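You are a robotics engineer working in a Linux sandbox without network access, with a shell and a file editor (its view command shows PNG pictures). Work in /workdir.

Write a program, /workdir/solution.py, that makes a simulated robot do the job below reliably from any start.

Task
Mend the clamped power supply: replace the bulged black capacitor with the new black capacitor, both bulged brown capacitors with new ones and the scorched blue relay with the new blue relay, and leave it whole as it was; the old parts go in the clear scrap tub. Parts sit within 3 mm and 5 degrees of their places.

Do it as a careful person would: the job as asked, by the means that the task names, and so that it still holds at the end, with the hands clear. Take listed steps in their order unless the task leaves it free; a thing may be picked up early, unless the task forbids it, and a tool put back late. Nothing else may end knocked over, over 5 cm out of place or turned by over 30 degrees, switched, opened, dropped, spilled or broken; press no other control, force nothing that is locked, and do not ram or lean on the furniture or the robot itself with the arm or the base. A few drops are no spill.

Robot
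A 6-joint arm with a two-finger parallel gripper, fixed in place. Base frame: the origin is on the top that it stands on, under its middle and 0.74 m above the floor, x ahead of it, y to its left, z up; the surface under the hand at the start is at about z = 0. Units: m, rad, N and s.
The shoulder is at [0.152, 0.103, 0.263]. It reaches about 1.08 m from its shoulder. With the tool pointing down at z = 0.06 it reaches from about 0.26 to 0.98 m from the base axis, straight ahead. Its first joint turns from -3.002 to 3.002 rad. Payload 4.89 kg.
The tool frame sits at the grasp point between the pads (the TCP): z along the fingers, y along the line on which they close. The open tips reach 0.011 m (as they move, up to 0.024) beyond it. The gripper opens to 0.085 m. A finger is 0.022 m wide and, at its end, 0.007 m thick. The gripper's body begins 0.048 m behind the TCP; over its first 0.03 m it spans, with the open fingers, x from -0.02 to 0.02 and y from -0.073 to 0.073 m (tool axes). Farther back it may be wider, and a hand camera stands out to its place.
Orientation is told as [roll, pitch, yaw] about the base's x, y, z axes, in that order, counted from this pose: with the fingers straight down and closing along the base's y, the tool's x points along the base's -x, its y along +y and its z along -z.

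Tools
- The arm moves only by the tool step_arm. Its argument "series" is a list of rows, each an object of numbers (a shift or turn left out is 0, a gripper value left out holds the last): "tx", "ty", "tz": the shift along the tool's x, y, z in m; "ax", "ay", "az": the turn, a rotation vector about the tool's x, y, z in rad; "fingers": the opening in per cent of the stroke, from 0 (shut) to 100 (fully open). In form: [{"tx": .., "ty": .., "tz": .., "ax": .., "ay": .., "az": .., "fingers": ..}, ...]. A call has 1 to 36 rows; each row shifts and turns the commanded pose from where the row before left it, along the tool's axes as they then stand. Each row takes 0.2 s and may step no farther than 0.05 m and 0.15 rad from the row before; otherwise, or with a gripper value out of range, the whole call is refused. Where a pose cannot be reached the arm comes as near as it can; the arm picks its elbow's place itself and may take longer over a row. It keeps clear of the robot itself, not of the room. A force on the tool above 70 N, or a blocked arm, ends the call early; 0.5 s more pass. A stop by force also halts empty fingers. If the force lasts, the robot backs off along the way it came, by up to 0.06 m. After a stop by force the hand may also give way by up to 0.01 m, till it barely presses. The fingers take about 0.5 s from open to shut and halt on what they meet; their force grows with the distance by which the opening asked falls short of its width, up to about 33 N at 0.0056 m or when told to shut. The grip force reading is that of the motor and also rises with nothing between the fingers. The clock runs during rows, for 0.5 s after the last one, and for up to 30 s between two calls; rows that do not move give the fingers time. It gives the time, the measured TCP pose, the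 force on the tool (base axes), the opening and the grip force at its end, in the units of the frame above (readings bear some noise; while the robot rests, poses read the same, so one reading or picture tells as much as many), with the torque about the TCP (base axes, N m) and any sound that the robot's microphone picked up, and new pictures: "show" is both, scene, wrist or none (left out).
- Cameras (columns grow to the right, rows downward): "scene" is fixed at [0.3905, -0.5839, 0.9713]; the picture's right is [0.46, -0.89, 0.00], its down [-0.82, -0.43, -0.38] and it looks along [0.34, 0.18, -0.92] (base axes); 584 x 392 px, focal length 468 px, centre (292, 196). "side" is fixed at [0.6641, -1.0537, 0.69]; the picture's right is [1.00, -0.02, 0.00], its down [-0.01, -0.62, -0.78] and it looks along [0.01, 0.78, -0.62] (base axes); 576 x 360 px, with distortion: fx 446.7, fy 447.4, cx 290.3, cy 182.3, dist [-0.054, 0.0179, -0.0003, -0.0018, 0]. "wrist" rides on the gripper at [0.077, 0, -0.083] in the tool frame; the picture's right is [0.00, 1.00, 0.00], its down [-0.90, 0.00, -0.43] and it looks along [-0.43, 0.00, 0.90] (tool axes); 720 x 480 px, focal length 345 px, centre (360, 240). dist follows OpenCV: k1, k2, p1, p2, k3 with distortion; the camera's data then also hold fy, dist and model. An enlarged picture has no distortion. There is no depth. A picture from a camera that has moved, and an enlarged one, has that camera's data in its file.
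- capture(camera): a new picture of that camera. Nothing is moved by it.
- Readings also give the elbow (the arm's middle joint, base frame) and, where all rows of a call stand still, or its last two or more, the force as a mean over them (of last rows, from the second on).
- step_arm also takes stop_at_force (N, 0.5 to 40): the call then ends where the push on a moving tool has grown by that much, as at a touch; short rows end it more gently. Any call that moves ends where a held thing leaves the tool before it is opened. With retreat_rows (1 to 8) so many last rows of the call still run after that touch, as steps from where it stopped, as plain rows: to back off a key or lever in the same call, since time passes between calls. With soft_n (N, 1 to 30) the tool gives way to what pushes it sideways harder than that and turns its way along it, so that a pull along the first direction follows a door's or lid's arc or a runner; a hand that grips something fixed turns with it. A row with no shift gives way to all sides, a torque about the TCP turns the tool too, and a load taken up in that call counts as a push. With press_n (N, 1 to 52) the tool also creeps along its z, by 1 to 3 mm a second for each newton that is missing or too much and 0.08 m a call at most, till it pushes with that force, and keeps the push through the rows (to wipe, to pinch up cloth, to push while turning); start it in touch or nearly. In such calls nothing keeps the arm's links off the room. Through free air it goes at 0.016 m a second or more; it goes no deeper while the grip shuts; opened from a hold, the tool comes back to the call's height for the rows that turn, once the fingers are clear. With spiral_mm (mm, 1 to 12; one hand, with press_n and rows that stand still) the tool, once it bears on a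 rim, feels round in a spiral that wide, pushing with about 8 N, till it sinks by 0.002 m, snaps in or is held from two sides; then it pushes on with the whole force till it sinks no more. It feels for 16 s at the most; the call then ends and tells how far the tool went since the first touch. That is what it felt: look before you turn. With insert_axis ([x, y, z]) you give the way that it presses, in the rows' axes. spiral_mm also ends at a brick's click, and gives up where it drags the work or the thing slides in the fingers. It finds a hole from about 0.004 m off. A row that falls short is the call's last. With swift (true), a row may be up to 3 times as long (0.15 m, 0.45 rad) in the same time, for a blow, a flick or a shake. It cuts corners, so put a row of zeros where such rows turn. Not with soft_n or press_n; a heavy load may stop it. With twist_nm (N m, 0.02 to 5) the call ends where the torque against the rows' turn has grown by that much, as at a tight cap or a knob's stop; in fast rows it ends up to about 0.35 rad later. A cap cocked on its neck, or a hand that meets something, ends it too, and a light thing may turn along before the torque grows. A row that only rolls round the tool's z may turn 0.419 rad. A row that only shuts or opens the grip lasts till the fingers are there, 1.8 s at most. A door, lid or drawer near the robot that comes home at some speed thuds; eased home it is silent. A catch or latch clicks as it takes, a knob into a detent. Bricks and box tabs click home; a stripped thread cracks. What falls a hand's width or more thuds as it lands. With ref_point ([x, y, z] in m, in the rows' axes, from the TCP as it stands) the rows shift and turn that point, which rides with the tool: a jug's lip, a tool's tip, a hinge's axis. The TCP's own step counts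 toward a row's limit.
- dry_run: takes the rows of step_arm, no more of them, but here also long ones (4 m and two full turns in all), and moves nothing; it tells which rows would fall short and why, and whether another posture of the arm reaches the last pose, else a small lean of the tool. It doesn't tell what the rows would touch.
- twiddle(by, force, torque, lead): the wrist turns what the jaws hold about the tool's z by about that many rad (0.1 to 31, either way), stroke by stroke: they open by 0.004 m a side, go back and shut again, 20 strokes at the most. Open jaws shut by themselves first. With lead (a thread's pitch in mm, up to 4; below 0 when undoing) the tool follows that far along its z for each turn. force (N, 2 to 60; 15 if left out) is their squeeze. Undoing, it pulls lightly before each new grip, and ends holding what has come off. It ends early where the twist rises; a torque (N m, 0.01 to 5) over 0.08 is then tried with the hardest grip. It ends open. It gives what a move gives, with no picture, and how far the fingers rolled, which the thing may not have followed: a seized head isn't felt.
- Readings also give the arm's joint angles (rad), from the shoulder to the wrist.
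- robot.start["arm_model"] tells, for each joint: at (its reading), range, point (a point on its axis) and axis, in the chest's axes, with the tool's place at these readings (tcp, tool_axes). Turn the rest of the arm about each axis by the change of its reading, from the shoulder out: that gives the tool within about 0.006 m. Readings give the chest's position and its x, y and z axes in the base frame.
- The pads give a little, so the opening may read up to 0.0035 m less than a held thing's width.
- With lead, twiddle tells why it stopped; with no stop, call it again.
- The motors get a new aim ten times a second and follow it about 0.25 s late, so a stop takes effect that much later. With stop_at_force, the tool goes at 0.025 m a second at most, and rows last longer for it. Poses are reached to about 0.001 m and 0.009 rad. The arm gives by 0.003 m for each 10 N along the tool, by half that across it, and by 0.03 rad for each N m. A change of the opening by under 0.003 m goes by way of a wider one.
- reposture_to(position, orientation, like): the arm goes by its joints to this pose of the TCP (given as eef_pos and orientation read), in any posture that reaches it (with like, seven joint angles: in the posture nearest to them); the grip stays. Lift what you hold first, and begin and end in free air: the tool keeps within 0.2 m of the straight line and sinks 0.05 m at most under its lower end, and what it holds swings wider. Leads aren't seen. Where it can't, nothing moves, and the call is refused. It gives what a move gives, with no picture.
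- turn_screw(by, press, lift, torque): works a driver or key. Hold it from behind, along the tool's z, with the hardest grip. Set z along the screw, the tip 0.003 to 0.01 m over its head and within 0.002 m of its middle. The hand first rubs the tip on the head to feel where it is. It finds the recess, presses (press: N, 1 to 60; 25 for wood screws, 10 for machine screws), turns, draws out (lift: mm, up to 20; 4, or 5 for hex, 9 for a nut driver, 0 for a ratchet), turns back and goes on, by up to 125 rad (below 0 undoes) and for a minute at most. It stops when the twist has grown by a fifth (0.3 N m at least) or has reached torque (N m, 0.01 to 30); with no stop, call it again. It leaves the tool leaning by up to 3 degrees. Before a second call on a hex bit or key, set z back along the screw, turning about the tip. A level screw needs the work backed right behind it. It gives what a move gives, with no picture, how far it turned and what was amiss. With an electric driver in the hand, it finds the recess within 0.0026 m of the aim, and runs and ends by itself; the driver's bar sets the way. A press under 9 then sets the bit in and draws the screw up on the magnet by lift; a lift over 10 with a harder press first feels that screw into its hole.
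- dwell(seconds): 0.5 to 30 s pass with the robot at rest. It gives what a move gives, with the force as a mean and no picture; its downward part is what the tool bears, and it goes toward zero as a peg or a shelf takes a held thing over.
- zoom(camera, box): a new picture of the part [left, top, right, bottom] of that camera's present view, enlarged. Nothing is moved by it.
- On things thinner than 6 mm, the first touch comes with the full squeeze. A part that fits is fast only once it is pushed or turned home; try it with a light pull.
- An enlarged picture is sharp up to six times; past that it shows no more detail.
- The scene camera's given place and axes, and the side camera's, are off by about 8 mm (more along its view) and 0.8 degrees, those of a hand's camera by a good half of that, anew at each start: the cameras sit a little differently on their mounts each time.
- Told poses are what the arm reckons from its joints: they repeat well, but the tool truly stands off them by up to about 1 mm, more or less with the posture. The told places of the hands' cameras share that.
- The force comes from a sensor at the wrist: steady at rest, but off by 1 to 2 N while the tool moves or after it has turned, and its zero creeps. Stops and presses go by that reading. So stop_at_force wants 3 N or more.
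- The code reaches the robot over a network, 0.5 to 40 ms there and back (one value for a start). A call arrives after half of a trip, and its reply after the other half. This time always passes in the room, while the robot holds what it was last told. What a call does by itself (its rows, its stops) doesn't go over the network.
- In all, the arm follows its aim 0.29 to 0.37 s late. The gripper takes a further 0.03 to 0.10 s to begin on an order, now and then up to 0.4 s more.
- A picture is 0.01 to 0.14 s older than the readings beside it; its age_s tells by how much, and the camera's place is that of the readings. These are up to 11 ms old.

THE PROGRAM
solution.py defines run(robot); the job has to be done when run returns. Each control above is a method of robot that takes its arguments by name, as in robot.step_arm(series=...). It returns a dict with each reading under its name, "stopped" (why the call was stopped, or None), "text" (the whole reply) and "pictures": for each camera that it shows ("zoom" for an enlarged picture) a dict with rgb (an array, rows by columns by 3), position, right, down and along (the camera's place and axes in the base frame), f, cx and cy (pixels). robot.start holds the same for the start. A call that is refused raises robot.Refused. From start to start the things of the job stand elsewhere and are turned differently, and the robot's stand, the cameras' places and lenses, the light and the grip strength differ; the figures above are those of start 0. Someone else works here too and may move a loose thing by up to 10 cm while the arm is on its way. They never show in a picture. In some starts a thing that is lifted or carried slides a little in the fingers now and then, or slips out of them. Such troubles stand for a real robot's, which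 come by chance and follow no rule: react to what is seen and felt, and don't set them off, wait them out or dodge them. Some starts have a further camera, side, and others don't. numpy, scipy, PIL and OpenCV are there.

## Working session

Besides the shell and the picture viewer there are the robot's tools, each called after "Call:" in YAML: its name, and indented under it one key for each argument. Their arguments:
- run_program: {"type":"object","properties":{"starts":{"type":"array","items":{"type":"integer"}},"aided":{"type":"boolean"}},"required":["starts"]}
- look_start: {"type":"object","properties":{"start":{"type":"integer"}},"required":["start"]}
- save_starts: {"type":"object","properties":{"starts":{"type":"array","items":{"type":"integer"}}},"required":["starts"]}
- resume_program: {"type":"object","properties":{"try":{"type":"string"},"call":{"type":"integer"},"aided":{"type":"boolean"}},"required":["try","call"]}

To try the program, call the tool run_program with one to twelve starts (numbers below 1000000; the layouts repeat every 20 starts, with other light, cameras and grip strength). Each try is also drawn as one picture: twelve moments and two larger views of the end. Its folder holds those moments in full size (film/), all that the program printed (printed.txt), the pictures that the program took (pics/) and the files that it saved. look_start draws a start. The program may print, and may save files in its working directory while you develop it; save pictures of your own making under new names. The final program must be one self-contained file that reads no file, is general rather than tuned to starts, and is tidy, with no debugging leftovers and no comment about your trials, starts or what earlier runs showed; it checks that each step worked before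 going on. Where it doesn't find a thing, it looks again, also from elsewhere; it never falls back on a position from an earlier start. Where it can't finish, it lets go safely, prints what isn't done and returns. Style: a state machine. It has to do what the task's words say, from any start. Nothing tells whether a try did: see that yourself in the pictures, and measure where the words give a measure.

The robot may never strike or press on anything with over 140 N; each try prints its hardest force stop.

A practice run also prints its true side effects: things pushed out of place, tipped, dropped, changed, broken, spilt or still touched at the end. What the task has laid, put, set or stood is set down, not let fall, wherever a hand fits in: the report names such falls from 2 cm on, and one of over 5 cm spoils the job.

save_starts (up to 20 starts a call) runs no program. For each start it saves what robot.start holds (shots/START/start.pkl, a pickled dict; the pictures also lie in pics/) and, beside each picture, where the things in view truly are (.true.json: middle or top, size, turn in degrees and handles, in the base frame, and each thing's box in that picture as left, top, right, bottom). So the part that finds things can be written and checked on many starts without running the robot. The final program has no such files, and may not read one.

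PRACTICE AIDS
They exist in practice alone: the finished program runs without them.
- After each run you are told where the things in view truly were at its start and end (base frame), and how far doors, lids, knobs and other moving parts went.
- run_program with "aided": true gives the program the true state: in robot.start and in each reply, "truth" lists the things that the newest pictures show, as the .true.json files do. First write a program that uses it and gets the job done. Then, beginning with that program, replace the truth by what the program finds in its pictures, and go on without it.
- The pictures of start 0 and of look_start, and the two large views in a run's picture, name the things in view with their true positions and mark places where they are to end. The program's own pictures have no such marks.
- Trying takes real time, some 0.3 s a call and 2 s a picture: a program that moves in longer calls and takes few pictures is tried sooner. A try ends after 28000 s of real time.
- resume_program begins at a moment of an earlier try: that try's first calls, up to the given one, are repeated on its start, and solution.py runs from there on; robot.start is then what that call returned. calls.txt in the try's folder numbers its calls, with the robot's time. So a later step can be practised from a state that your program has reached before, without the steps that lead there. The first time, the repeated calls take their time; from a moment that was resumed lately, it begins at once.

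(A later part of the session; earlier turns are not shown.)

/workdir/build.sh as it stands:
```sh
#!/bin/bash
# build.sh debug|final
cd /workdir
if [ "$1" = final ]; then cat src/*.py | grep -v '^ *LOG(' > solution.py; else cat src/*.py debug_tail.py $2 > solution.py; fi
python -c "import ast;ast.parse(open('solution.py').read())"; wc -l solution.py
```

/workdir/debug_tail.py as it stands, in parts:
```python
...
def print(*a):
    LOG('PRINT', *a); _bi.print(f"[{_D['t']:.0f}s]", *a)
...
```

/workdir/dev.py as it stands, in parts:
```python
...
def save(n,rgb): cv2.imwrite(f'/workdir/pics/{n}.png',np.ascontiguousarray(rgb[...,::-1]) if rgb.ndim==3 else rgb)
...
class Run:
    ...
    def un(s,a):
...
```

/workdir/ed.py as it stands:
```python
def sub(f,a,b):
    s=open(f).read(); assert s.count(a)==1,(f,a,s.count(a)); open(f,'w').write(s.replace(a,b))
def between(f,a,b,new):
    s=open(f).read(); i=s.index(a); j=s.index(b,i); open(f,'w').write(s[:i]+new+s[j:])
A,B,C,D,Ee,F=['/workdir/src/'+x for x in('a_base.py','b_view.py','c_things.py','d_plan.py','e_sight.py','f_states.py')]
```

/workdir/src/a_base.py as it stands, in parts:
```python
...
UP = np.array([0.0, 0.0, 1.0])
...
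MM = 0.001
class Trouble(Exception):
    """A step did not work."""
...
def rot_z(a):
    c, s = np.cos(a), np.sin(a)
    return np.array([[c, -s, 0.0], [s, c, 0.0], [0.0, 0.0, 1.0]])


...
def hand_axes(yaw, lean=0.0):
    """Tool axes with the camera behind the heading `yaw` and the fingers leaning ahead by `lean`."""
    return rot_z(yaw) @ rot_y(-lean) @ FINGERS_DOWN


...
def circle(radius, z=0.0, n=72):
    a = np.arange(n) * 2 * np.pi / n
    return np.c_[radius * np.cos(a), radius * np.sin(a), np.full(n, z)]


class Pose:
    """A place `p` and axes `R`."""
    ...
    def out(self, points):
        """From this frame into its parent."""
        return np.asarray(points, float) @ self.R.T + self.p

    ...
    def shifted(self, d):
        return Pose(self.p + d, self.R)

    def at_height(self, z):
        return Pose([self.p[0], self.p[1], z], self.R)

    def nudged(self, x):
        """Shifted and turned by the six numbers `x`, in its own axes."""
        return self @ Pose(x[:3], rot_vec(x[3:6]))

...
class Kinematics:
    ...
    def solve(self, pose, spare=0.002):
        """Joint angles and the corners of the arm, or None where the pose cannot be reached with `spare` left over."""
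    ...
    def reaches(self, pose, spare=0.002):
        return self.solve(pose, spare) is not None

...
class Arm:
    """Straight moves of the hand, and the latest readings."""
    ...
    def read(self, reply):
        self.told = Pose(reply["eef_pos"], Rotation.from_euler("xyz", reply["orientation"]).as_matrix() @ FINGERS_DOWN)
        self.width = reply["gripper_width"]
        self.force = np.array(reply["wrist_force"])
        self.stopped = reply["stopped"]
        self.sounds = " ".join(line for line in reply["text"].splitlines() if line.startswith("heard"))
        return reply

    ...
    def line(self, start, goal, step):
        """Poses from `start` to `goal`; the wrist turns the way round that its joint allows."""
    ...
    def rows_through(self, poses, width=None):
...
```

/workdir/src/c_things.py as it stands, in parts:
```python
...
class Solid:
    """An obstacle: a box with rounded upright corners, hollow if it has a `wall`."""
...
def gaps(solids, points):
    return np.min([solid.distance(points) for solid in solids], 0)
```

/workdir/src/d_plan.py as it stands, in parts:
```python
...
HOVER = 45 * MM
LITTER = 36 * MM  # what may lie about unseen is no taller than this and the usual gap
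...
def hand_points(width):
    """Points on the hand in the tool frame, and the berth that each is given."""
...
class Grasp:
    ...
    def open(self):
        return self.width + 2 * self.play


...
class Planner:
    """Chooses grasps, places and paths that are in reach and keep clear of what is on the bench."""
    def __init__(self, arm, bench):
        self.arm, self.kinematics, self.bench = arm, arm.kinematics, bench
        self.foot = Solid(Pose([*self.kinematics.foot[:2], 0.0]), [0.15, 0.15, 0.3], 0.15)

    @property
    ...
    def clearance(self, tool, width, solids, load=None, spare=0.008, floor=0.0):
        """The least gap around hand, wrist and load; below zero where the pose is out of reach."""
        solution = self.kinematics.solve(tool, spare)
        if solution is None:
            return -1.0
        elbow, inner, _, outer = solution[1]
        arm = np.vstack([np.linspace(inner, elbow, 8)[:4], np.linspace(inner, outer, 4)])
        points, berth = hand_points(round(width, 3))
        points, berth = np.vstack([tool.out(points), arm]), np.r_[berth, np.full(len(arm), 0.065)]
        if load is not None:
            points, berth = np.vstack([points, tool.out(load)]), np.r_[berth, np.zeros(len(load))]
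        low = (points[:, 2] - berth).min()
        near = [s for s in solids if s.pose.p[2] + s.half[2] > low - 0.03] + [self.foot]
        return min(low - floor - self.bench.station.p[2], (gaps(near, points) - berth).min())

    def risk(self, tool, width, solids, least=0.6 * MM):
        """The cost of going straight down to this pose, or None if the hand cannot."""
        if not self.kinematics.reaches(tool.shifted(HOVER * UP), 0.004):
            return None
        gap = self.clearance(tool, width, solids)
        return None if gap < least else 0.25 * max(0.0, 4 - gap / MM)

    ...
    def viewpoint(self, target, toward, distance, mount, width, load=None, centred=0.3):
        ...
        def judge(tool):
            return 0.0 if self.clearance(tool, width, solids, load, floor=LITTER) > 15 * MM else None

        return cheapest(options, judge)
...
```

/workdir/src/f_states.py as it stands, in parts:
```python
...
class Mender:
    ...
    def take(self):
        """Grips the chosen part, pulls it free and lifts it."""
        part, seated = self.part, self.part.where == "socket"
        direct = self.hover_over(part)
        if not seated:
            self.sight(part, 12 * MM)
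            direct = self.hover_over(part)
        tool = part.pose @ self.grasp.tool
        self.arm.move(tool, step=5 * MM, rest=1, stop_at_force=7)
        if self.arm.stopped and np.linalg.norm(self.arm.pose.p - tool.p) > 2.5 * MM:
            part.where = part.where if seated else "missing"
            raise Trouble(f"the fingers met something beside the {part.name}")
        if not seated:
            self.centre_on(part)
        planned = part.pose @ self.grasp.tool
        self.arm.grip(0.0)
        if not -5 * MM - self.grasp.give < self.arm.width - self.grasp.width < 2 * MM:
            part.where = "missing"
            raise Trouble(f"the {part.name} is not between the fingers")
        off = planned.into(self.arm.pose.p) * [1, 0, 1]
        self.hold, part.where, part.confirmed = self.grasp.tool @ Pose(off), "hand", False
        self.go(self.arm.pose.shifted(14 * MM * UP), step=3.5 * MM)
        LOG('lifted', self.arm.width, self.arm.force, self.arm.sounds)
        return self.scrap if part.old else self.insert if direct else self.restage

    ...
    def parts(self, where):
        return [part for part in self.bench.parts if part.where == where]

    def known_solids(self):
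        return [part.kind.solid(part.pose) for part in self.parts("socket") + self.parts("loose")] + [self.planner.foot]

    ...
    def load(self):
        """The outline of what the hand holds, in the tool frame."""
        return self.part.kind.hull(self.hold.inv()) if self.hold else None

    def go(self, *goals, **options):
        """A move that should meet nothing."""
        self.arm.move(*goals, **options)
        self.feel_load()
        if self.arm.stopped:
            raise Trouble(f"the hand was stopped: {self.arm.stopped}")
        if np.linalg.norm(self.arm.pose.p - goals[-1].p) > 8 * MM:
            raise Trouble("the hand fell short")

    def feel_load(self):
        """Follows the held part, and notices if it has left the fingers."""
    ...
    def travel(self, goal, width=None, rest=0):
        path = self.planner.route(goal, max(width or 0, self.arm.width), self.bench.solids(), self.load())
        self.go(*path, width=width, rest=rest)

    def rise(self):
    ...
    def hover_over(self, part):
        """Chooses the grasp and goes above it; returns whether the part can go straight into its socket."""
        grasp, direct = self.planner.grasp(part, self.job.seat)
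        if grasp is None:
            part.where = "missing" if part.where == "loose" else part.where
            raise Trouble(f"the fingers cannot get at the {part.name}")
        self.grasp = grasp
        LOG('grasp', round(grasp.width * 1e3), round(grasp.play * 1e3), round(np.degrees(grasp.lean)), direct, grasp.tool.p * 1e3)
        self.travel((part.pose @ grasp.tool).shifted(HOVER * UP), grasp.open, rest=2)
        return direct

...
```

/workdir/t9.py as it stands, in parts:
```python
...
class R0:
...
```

View /workdir/runs/016_start218/film.png

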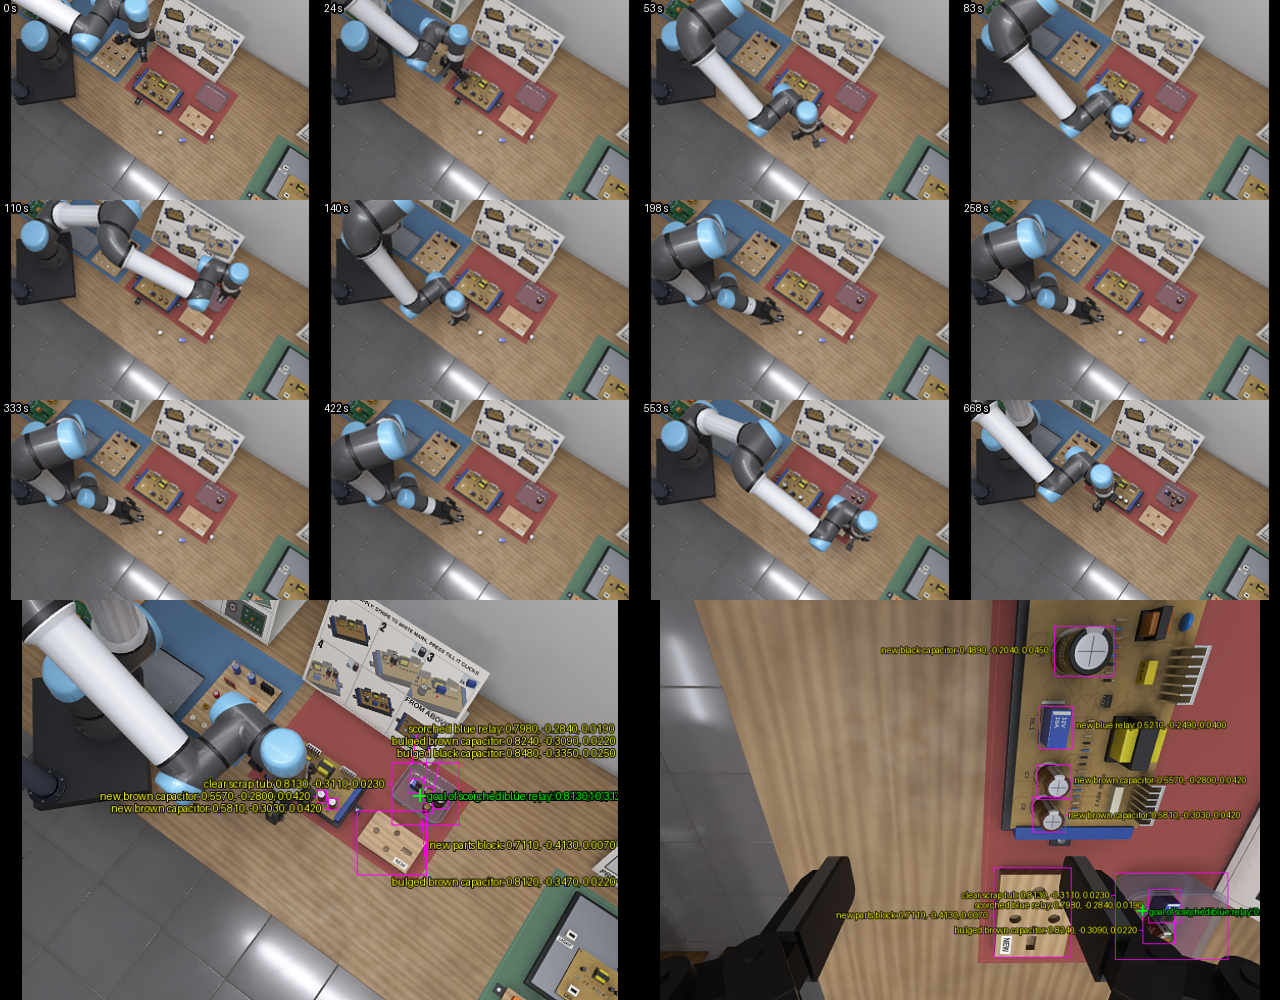

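```bash
cd /workdir && cat > hook2.py <<'EOF'

def run(robot):
    arm = Arm(robot); K = arm.kinematics; rng = np.random.default_rng(1); out = []
    while len(out) < 700:
        b = rng.uniform(-1.2, 0.9); r = rng.uniform(0.25, 0.6)
        pose = Pose(K.foot * [1, 1, 0] + rot_z(b) @ [r, 0, rng.choice([rng.uniform(0.02, 0.08), rng.uniform(0.08, 0.3)])], hand_axes(b + rng.uniform(-2, 2), rng.uniform(-1.1, 1.1)))
        s = K.solve(pose, 0.002)
        if s is None: continue
        rad = np.linalg.norm((s[1] - K.foot)[1:, :2], axis=1)
        if rad.min() > 0.33 or s[1][1:, 2].min() < 0.07: continue
        hi = pose.at_height(0.33)
        path = arm.line(arm.pose, hi, 0.1) 
        if not all(K.reaches(p) for p in path + arm.line(hi, pose, 0.03)): continue
        rows = arm.rows_through(path + [pose])
        try: t = robot.dry_run(series=rows)['text']
        except robot.Refused as e: t = 'REFUSED ' + str(e)
        out.append((pose.p, pose.R, s[0], s[1], len(rows), t))
    _pk.dump(out, open('probe.pkl', 'wb'))
EOF
./build.sh debug hook2.py
```

```text
1810 solution.py
```

Call:
run_program:
  starts: [218]
  aided: true

```text
start 218: the program ran to its end; ended at 10 s after 700 calls; force stops 0; side effects: none; picture: runs/017_start218/film.png
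truly, at the start (base frame, m): new black capacitor middle [0.447, -0.267, 0.015], turned 145.0 degrees; new brown capacitor middle [0.528, -0.448, 0.018], turned 19.0 degrees; new brown capacitor middle [0.767, -0.507, 0.018], turned 52.0 degrees; new blue relay middle [0.626, -0.5, 0.015], turned -11.0 degrees; bulged black capacitor middle [0.489, -0.203, 0.045], turned -45.0 degrees; bulged brown capacitor middle [0.557, -0.28, 0.042], turned -45.0 degrees; bulged brown capacitor middle [0.581, -0.303, 0.042], turned -45.0 degrees; scorched blue relay middle [0.521, -0.249, 0.04], turned -45.0 degrees; tub top [0.813, -0.311, 0.004], turned -45.0 degrees; black knob middle [0.401, -0.019, 0.022], turned -45.0 degrees; wing nut middle [0.369, -0.051, 0.023], turned -45.0 degrees; white spacer middle [0.342, -0.087, 0.02], turned -45.0 degrees; black heat sink middle [0.465, 0.045, 0.026], turned -45.0 degrees; orange blade fuse middle [0.424, 0.022, 0.017], turned -45.0 degrees; white spacer middle [0.314, -0.06, 0.02], turned -45.0 degrees; black knob middle [0.364, 0.018, 0.022], turned -45.0 degrees
truly, at the end (base frame, m): new black capacitor middle [0.447, -0.267, 0.015], turned 145.0 degrees; new brown capacitor middle [0.528, -0.448, 0.018], turned 19.0 degrees; new brown capacitor middle [0.767, -0.507, 0.018], turned 52.0 degrees; new blue relay middle [0.626, -0.5, 0.015], turned -11.0 degrees; bulged black capacitor middle [0.489, -0.203, 0.045], turned -45.0 degrees; bulged brown capacitor middle [0.557, -0.28, 0.042], turned -45.0 degrees; bulged brown capacitor middle [0.581, -0.303, 0.042], turned -45.0 degrees; scorched blue relay middle [0.521, -0.249, 0.04], turned -45.0 degrees; tub top [0.813, -0.311, 0.004], turned -45.0 degrees; black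 knob middle [0.401, -0.019, 0.022], turned -45.0 degrees; wing nut middle [0.369, -0.051, 0.023], turned -45.0 degrees; white spacer middle [0.342, -0.087, 0.02], turned -45.0 degrees; black heat sink middle [0.465, 0.045, 0.026], turned -45.0 degrees; orange blade fuse middle [0.424, 0.022, 0.017], turned -45.0 degrees; white spacer middle [0.314, -0.06, 0.02], turned -45.0 degrees; black knob middle [0.364, 0.018, 0.022], turned -45.0 degrees
```

```bash
cd /workdir && cat > t37.py <<'EOF'
from t9 import *
import re, collections
O=pickle.load(open('runs/017_start218/probe.pkl','rb'))
print(collections.Counter(re.sub(r'[\d.]+','N',o[5].split('\n')[0])[:170] for o in O).most_common(6))
im=np.full((500,1300,3),255,np.uint8)
for p,R,q,c,n,t in O:
    bad='body' in t or 'itself' in t
    col=(255,0,0) if bad else (0,150,0) if 'short' not in t else (0,0,255)
    w=c[1]; 
    r=np.linalg.norm((c[1:]-[0.06,0,0])[:,:2],axis=1); j=r.argmin(); w=c[1+j]
    cv2.circle(im,(int(r[j]*1500),int(480-w[2]*800)),3,col,-1)
    if w[2]<0.26: cv2.circle(im,(int(950-w[1]*900),int(330-w[0]*800)),3,col,-1)
for r in np.arange(0.1,0.36,0.05): cv2.line(im,(int(r*1500),0),(int(r*1500),499),(200,200,200)); cv2.putText(im,f'{r:.2f}',(int(r*1500),495),0,0.4,(0,0,0))
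for z in np.arange(0.1,0.6,0.1): cv2.line(im,(0,int(480-z*800)),(550,int(480-z*800)),(200,200,200)); cv2.putText(im,f'{z:.1f}',(0,int(480-z*800)),0,0.4,(0,0,0))
for r in (0.2,0.25,0.3): cv2.ellipse(im,(950,int(330-0.06*800)),(int(r*900),int(r*800)),0,0,360,(200,200,200))
save('a',im)
EOF
python t37.py
```

```text
[('every row is in reach', 679), ("would fall short: row N, N (row N: the arm would meet the robot's body; short by N m and N rad; another posture of the arm reaches the last pose)", 6), ("would fall short: row N (row N: the arm would meet the robot's body; short by N m and N rad; no clear posture reaches the last pose from here; it does with the tool turne", 5), ("would fall short: row N, N, N (row N: the arm would meet the robot's body; short by N m and N rad; no clear posture reaches the last pose from here; it does with the tool", 3), ("would fall short: row N, N (row N: the arm would meet the robot's body; short by N m and N rad; no clear posture reaches the last pose from here; it does with the tool tu", 3), ("would fall short: row N, N, N (row N: the arm would meet the robot's body; short by N m and N rad; another posture of the arm reaches the last pose)", 3)]
```

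View /workdir/pics/a.png

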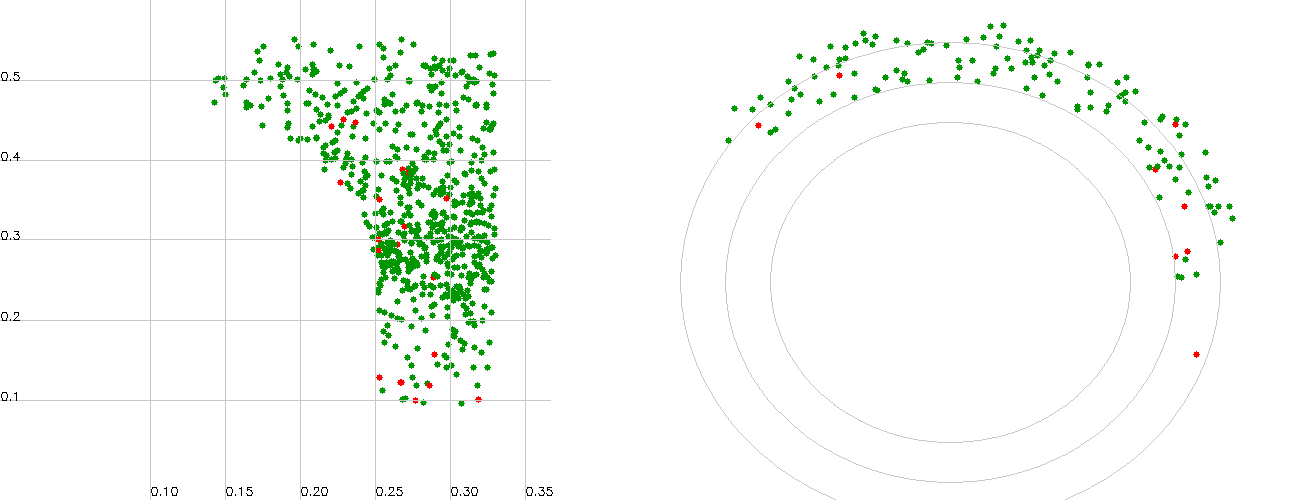

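```bash
cd /workdir && cat > t38.py <<'EOF'
from t9 import *
import re
O=pickle.load(open('runs/017_start218/probe.pkl','rb'))
for p,R,q,c,n,t in O:
    if 'short' in t: print(n,re.findall(r'short: (row [\d, ]+)',t)[0],re.findall(r'short by ([\d.]+)',t)[0],'tcp',p.round(2),'fore',c[1].round(3),'in',c[2].round(2),'out',c[3].round(2),'q',q[2:5].round(1))
print('ok low:')
L=[(c[1].round(3).tolist()) for p,R,q,c,n,t in O if 'short' not in t and c[1][2]<0.18]
print(sorted(L,key=lambda l:l[1]))
EOF
python t38.py
```

```text
21 row 21  0.036 tcp [ 0.23 -0.24  0.05] fore [-0.    -0.245  0.286] in [ 0.13 -0.28  0.29] out [ 0.11 -0.35  0.23] q [2.5 2.2 1.2]
26 row 24, 25, 26  0.005 tcp [ 0.21 -0.37  0.05] fore [-0.04  -0.256  0.267] in [ 0.08 -0.31  0.27] out [ 0.05 -0.39  0.23] q [2.5 2.5 0.9]
7 row 6, 7  0.006 tcp [ 0.24 -0.37  0.17] fore [-0.017 -0.257  0.388] in [ 0.11 -0.3   0.39] out [ 0.08 -0.39  0.36] q [2.4 2.1 0.9]
21 row 20  0.005 tcp [0.32 0.23 0.2 ] fore [0.219 0.163 0.372] in [0.12 0.26 0.37] out [0.19 0.33 0.38] q [2.5 2.6 2.3]
23 row 22, 23  0.01 tcp [ 0.19 -0.33  0.07] fore [-0.025 -0.256  0.317] in [ 0.1  -0.3   0.32] out [ 0.07 -0.38  0.28] q [2.5 2.3 1.2]
23 row 22, 23  0.01 tcp [0.4  0.26 0.06] fore [0.256 0.213 0.157] in [0.16 0.3  0.16] out [0.22 0.37 0.19] q [2.4 3.5 2.6]
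13 row 13  0.056 tcp [ 0.42 -0.44  0.08] fore [ 0.155 -0.26   0.1  ] in [ 0.28 -0.21  0.1 ] out [ 0.3  -0.26  0.19] q [2.3 4.4 1.3]
8 row 7, 8  0.017 tcp [ 0.24 -0.33  0.03] fore [-0.03  -0.274  0.254] in [ 0.1  -0.32  0.25] out [ 0.07 -0.4   0.2 ] q [2.4 2.3 1. ]
9 row 9  0.035 tcp [ 0.42 -0.38  0.02] fore [ 0.091 -0.251  0.128] in [ 0.22 -0.23  0.13] out [ 0.24 -0.32  0.17] q [2.4 3.9 0.8]
9 row 9  0.012 tcp [ 0.56 -0.19  0.03] fore [ 0.2   -0.228  0.121] in [ 0.31 -0.16  0.12] out [ 0.36 -0.23  0.17] q [2.4 3.8 0.7]
14 row 14  0.03 tcp [ 0.26 -0.49  0.03] fore [ 0.098 -0.264  0.122] in [ 0.23 -0.25  0.12] out [ 0.24 -0.31  0.19] q [2.4 4.2 1.6]
9 row 8, 9  0.04 tcp [ 0.21 -0.3   0.07] fore [-0.048 -0.242  0.294] in [ 0.07 -0.3   0.29] out [ 0.04 -0.37  0.23] q [2.5 2.1 1. ]
6 row 5, 6  0.03 tcp [0.33 0.27 0.26] fore [0.228 0.144 0.442] in [0.14 0.25 0.44] out [0.21 0.31 0.47] q [2.4 2.5 2. ]
22 row 20, 21, 22  0.01 tcp [ 0.19 -0.24  0.17] fore [-0.059 -0.245  0.384] in [ 0.06 -0.3   0.38] out [ 0.03 -0.36  0.3 ] q [2.4 1.5 1.2]
7 row 6, 7  0.013 tcp [ 0.23 -0.37  0.25] fore [-0.018 -0.215  0.451] in [ 0.11 -0.26  0.45] out [ 0.07 -0.35  0.43] q [2.4 2.  0.9]
9 row 7, 8, 9  0.017 tcp [ 0.18 -0.23  0.22] fore [-0.057 -0.206  0.447] in [ 0.06 -0.27  0.45] out [ 0.03 -0.33  0.37] q [2.4 1.4 1.2]
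21 row 20, 21  0.015 tcp [0.48 0.12 0.04] fore [0.318 0.123 0.118] in [0.26 0.24 0.12] out [0.35 0.28 0.15] q [2.3 3.7 2.6]
11 row 9, 10, 11  0.005 tcp [ 0.22 -0.25  0.14] fore [-0.041 -0.28   0.352] in [ 0.08 -0.33  0.35] out [ 0.06 -0.38  0.27] q [2.4 1.6 1.2]
19 row 16, 17, 18  0.003 tcp [0.24 0.21 0.15] fore [0.201 0.21  0.35 ] in [0.09 0.28 0.35] out [0.14 0.36 0.31] q [2.5 2.2 2.3]
12 row 11, 12  0.025 tcp [ 0.29 -0.41  0.03] fore [ 0.257 -0.251  0.1  ] in [ 0.36 -0.17  0.1 ] out [ 0.42 -0.24  0.14] q [2.2 3.7 2.6]
19 row 17, 18, 19  0.004 tcp [ 0.34 -0.23  0.18] fore [ 0.286 -0.113  0.301] in [0.35 0.01 0.3 ] out [ 0.44 -0.04  0.3 ] q [2.5 2.8 2.7]
ok low:
[[0.155, -0.311, 0.141], [0.187, -0.295, 0.159], [0.221, -0.284, 0.172], [0.07, -0.274, 0.143], [0.223, -0.234, 0.12], [0.203, -0.222, 0.167], [0.228, -0.221, 0.119], [0.237, -0.21, 0.128], [0.285, -0.195, 0.141], [0.28, -0.177, 0.097], [0.332, -0.166, 0.118], [0.315, -0.153, 0.154], [0.347, -0.134, 0.165], [0.343, -0.097, 0.169], [0.315, -0.093, 0.153], [0.302, -0.085, 0.172], [0.36, -0.076, 0.171], [0.337, -0.025, 0.164], [0.356, 0.003, 0.156], [0.36, 0.025, 0.143], [0.35, 0.029, 0.144], [0.324, 0.059, 0.102], [0.361, 0.06, 0.174], [0.301, 0.083, 0.112], [0.358, 0.105, 0.141], [0.338, 0.123, 0.131], [0.295, 0.129, 0.1], [0.31, 0.18, 0.163], [0.276, 0.219, 0.095], [0.237, 0.246, 0.179]]
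```

```bash
cd /workdir && python - <<'EOF'
from ed import *
sub(D,'''        self.foot = Solid(Pose([*self.kinematics.foot[:2], 0.0]), [0.15, 0.15, 0.3], 0.15)
''','''        self.stand = [Solid(Pose([*self.kinematics.foot[:2], 0.0]), [0.15, 0.15, 0.3], 0.15),
                      Solid(Pose(), [0.18, 0.22, 0.115])]
        self.barred = []
''')
sub(D,"> low - 0.03] + [self.foot]","> low - 0.03] + self.stand")
sub(D,'''    def risk(self, tool, width, solids, least=0.6 * MM):
        """The cost of going straight down to this pose, or None if the hand cannot."""
        if not self.kinematics.reaches(tool.shifted(HOVER * UP), 0.004):
''','''    def is_barred(self, tool):
        """Whether the hand has failed to get to a pose like this one."""
        return any(np.linalg.norm((tool.p - pose.p)[:2]) < 0.025 and np.linalg.norm(tool.R - pose.R) < 0.2
                   for pose in self.barred)

    def risk(self, tool, width, solids, least=0.6 * MM):
        """The cost of going straight down to this pose, or None if the hand cannot."""
        if self.is_barred(tool) or not self.kinematics.reaches(tool.shifted(HOVER * UP), 0.004):
''')
sub(D,'''            return 0.0 if self.clearance(tool, width, solids, load, floor=LITTER) > 15 * MM else None
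''','''            free = not self.is_barred(tool) and self.clearance(tool, width, solids, load, floor=LITTER) > 15 * MM
            return 0.0 if free else None
''')
sub(F,''' + self.parts("loose")] + [self.planner.foot]''',''' + self.parts("loose")] + self.planner.stand''')
sub(F,'''        if self.arm.stopped and np.linalg.norm(self.arm.pose.p - tool.p) > 2.5 * MM:
            part.where = part.where if seated else "missing"
            raise Trouble(f"the fingers met something beside the {part.name}")
''','''        if np.linalg.norm(self.arm.pose.p - tool.p) > 3 * MM:
            self.planner.barred.append(tool)
            part.where = "missing" if self.arm.stopped and not seated else part.where
            raise Trouble(f"the fingers did not get down beside the {part.name}")
''')
sub(F,'''        self.go(*path, width=width, rest=rest)
''','''        self.planner.barred.append(goal)
        self.go(*path, width=width, rest=rest)
        self.planner.barred.pop()
''') if False else None
sub(F,'''        if np.linalg.norm(self.arm.pose.p - goals[-1].p) > 8 * MM:
            raise''','''        if np.linalg.norm(self.arm.pose.p - goals[-1].p) > 8 * MM:
            if self.planner:
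                self.planner.barred.append(goals[-1])
            raise''')
sub(F,'''        if grasp is None:
            part.where =''','''        if grasp is None:
            self.planner.barred.clear()
            part.where =''')
EOF
grep -n "foot" src/*.py | cut -c1-140; python t9.py > t9_after2.txt; diff t9_after.txt t9_after2.txt | sed 's/ [0-9]*s//g' | cut -c1-330 | awk '{k=$2; l=$0; sub(/^[<>] /,"",l); if($1=="<") a[k]=l; else if($1==">" && a[k]!=l){print "> " l}}'
cat > t39.py <<'EOF'
from t9 import *
# how near did earlier runs come to the stand as it is now modelled, and how exactly do descents arrive
for d in sorted(glob.glob('runs/01[456]*')):
    R=Run(d[5:]); arm=Arm(R0(R.d['start'])); B=R.un(R.d['bench']); P=Planner(arm,B); least=9; miss=0; last=arm.pose
    for n,k,o in R.calls:
        if n!='step_arm': continue
        arm.read(o); s=arm.kinematics.solve(arm.pose,0)
        if k.get('stop_at_force')==7:
            g=last
            for r in k['series']: g=g.nudged(np.array([r.get(a,0) for a in ('tx','ty','tz','ax','ay','az')]))
            miss=max(miss,np.linalg.norm(g.p-arm.pose.p))
        last=arm.pose
        if s is None: continue
        e,i,_,out=s[1]; A=np.vstack([np.linspace(i,e,8)[:4],np.linspace(i,out,4)])
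        least=min(least,gaps(P.stand[1:],A).min()-0.065,gaps(P.stand[1:],arm.pose.out(hand_points(0.085)[0])).min())
    print(d[5:],round(least*1e3),round(miss*1e3,1),end=' | ')
EOF
python t39.py
```

```text
src/a_base.py:121:        self.foot = np.array(start["chest position"]) + point[0]
src/a_base.py:133:        outer = pose.p - self.hand * z - self.foot
src/a_base.py:155:        return q, self.foot + np.array([elbow, r * ahead + h * UP, inner, outer])
src/a_base.py:162:        d = p - self.foot
src/d_plan.py:76:        self.stand = [Solid(Pose([*self.kinematics.foot[:2], 0.0]), [0.15, 0.15, 0.3], 0.15),
src/d_plan.py:132:        inward = unit((self.kinematics.foot - target) * [1, 1, 0])
src/d_plan.py:232:        span = np.linalg.norm((places - self.kinematics.foot)[:, :2], axis=1)
src/d_plan.py:263:            span = np.linalg.norm((bench.tub.p + spots - self.kinematics.foot)[:, :2], axis=1)
src/f_states.py:304:                place = self.arm.kinematics.foot + rot_z(bearing) @ [0.45, 0, 0]
> 7:  L0 [[42.  3.] 0] C1 R(w43 lean-15 yaw-3 gap4.2)->up0 C1 R(w30 lean45 yaw-30 gap4.1)->up1 C1 D(w30 lean0 yaw0 gap13.6) L0 [[18. 33.] 0] C7 D(w22 lean15 yaw135 gap2.4) L0 [[ 24. -27.] 0] C8 D(w22 lean15 yaw73 gap6.1) L0 [[-6. -3.] 0] RL1 ok
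> 15:  L15 [[42.  3.] 0] C1 R(w30 lean0 yaw100 gap2.0)->up0 C1 R(w30 lean35 yaw0 gap5.0)->up1 C1 D(w30 lean0 yaw-30 gap13.6) L15 [[6. 3.] 0] C7 ok L15 [[-30.   3.] 0] C8 D(w22 lean15 yaw32 gap18.7) L15 [[-12. -27.] 0] RL1 ok
014_start1 168 1.0 | 014_start11 6 1.1 | 014_start12 168 1.1 | 014_start13 269 1.2 | 014_start15 48 1.4 | 014_start17 150 0.7 | 014_start2 159 1.2 | 014_start4 150 1.1 | 014_start5 55 1.0 | 014_start6 -5 1.3 | 014_start8 130 0.0 | 014_start9 167 0.9 | 015_start116 140 1.1 | 015_start119 90 1.5 | 015_start128 129 1.0 | 015_start133 243 1.2 | 015_start147 86 1.3 | 015_start15 48 1.0 | 015_start154 171 1.5 | 015_start170 162 0.9 | 015_start192 161 1.3 | 015_start8 129 1.4 | 016_start210 60 1.7 | 016_start218 -9 10.3 | 016_start226 53 0.8 | 016_start234 29 1.2 | 
```

```bash
cd /workdir && ./build.sh debug
```

```text
1804 solution.py
```

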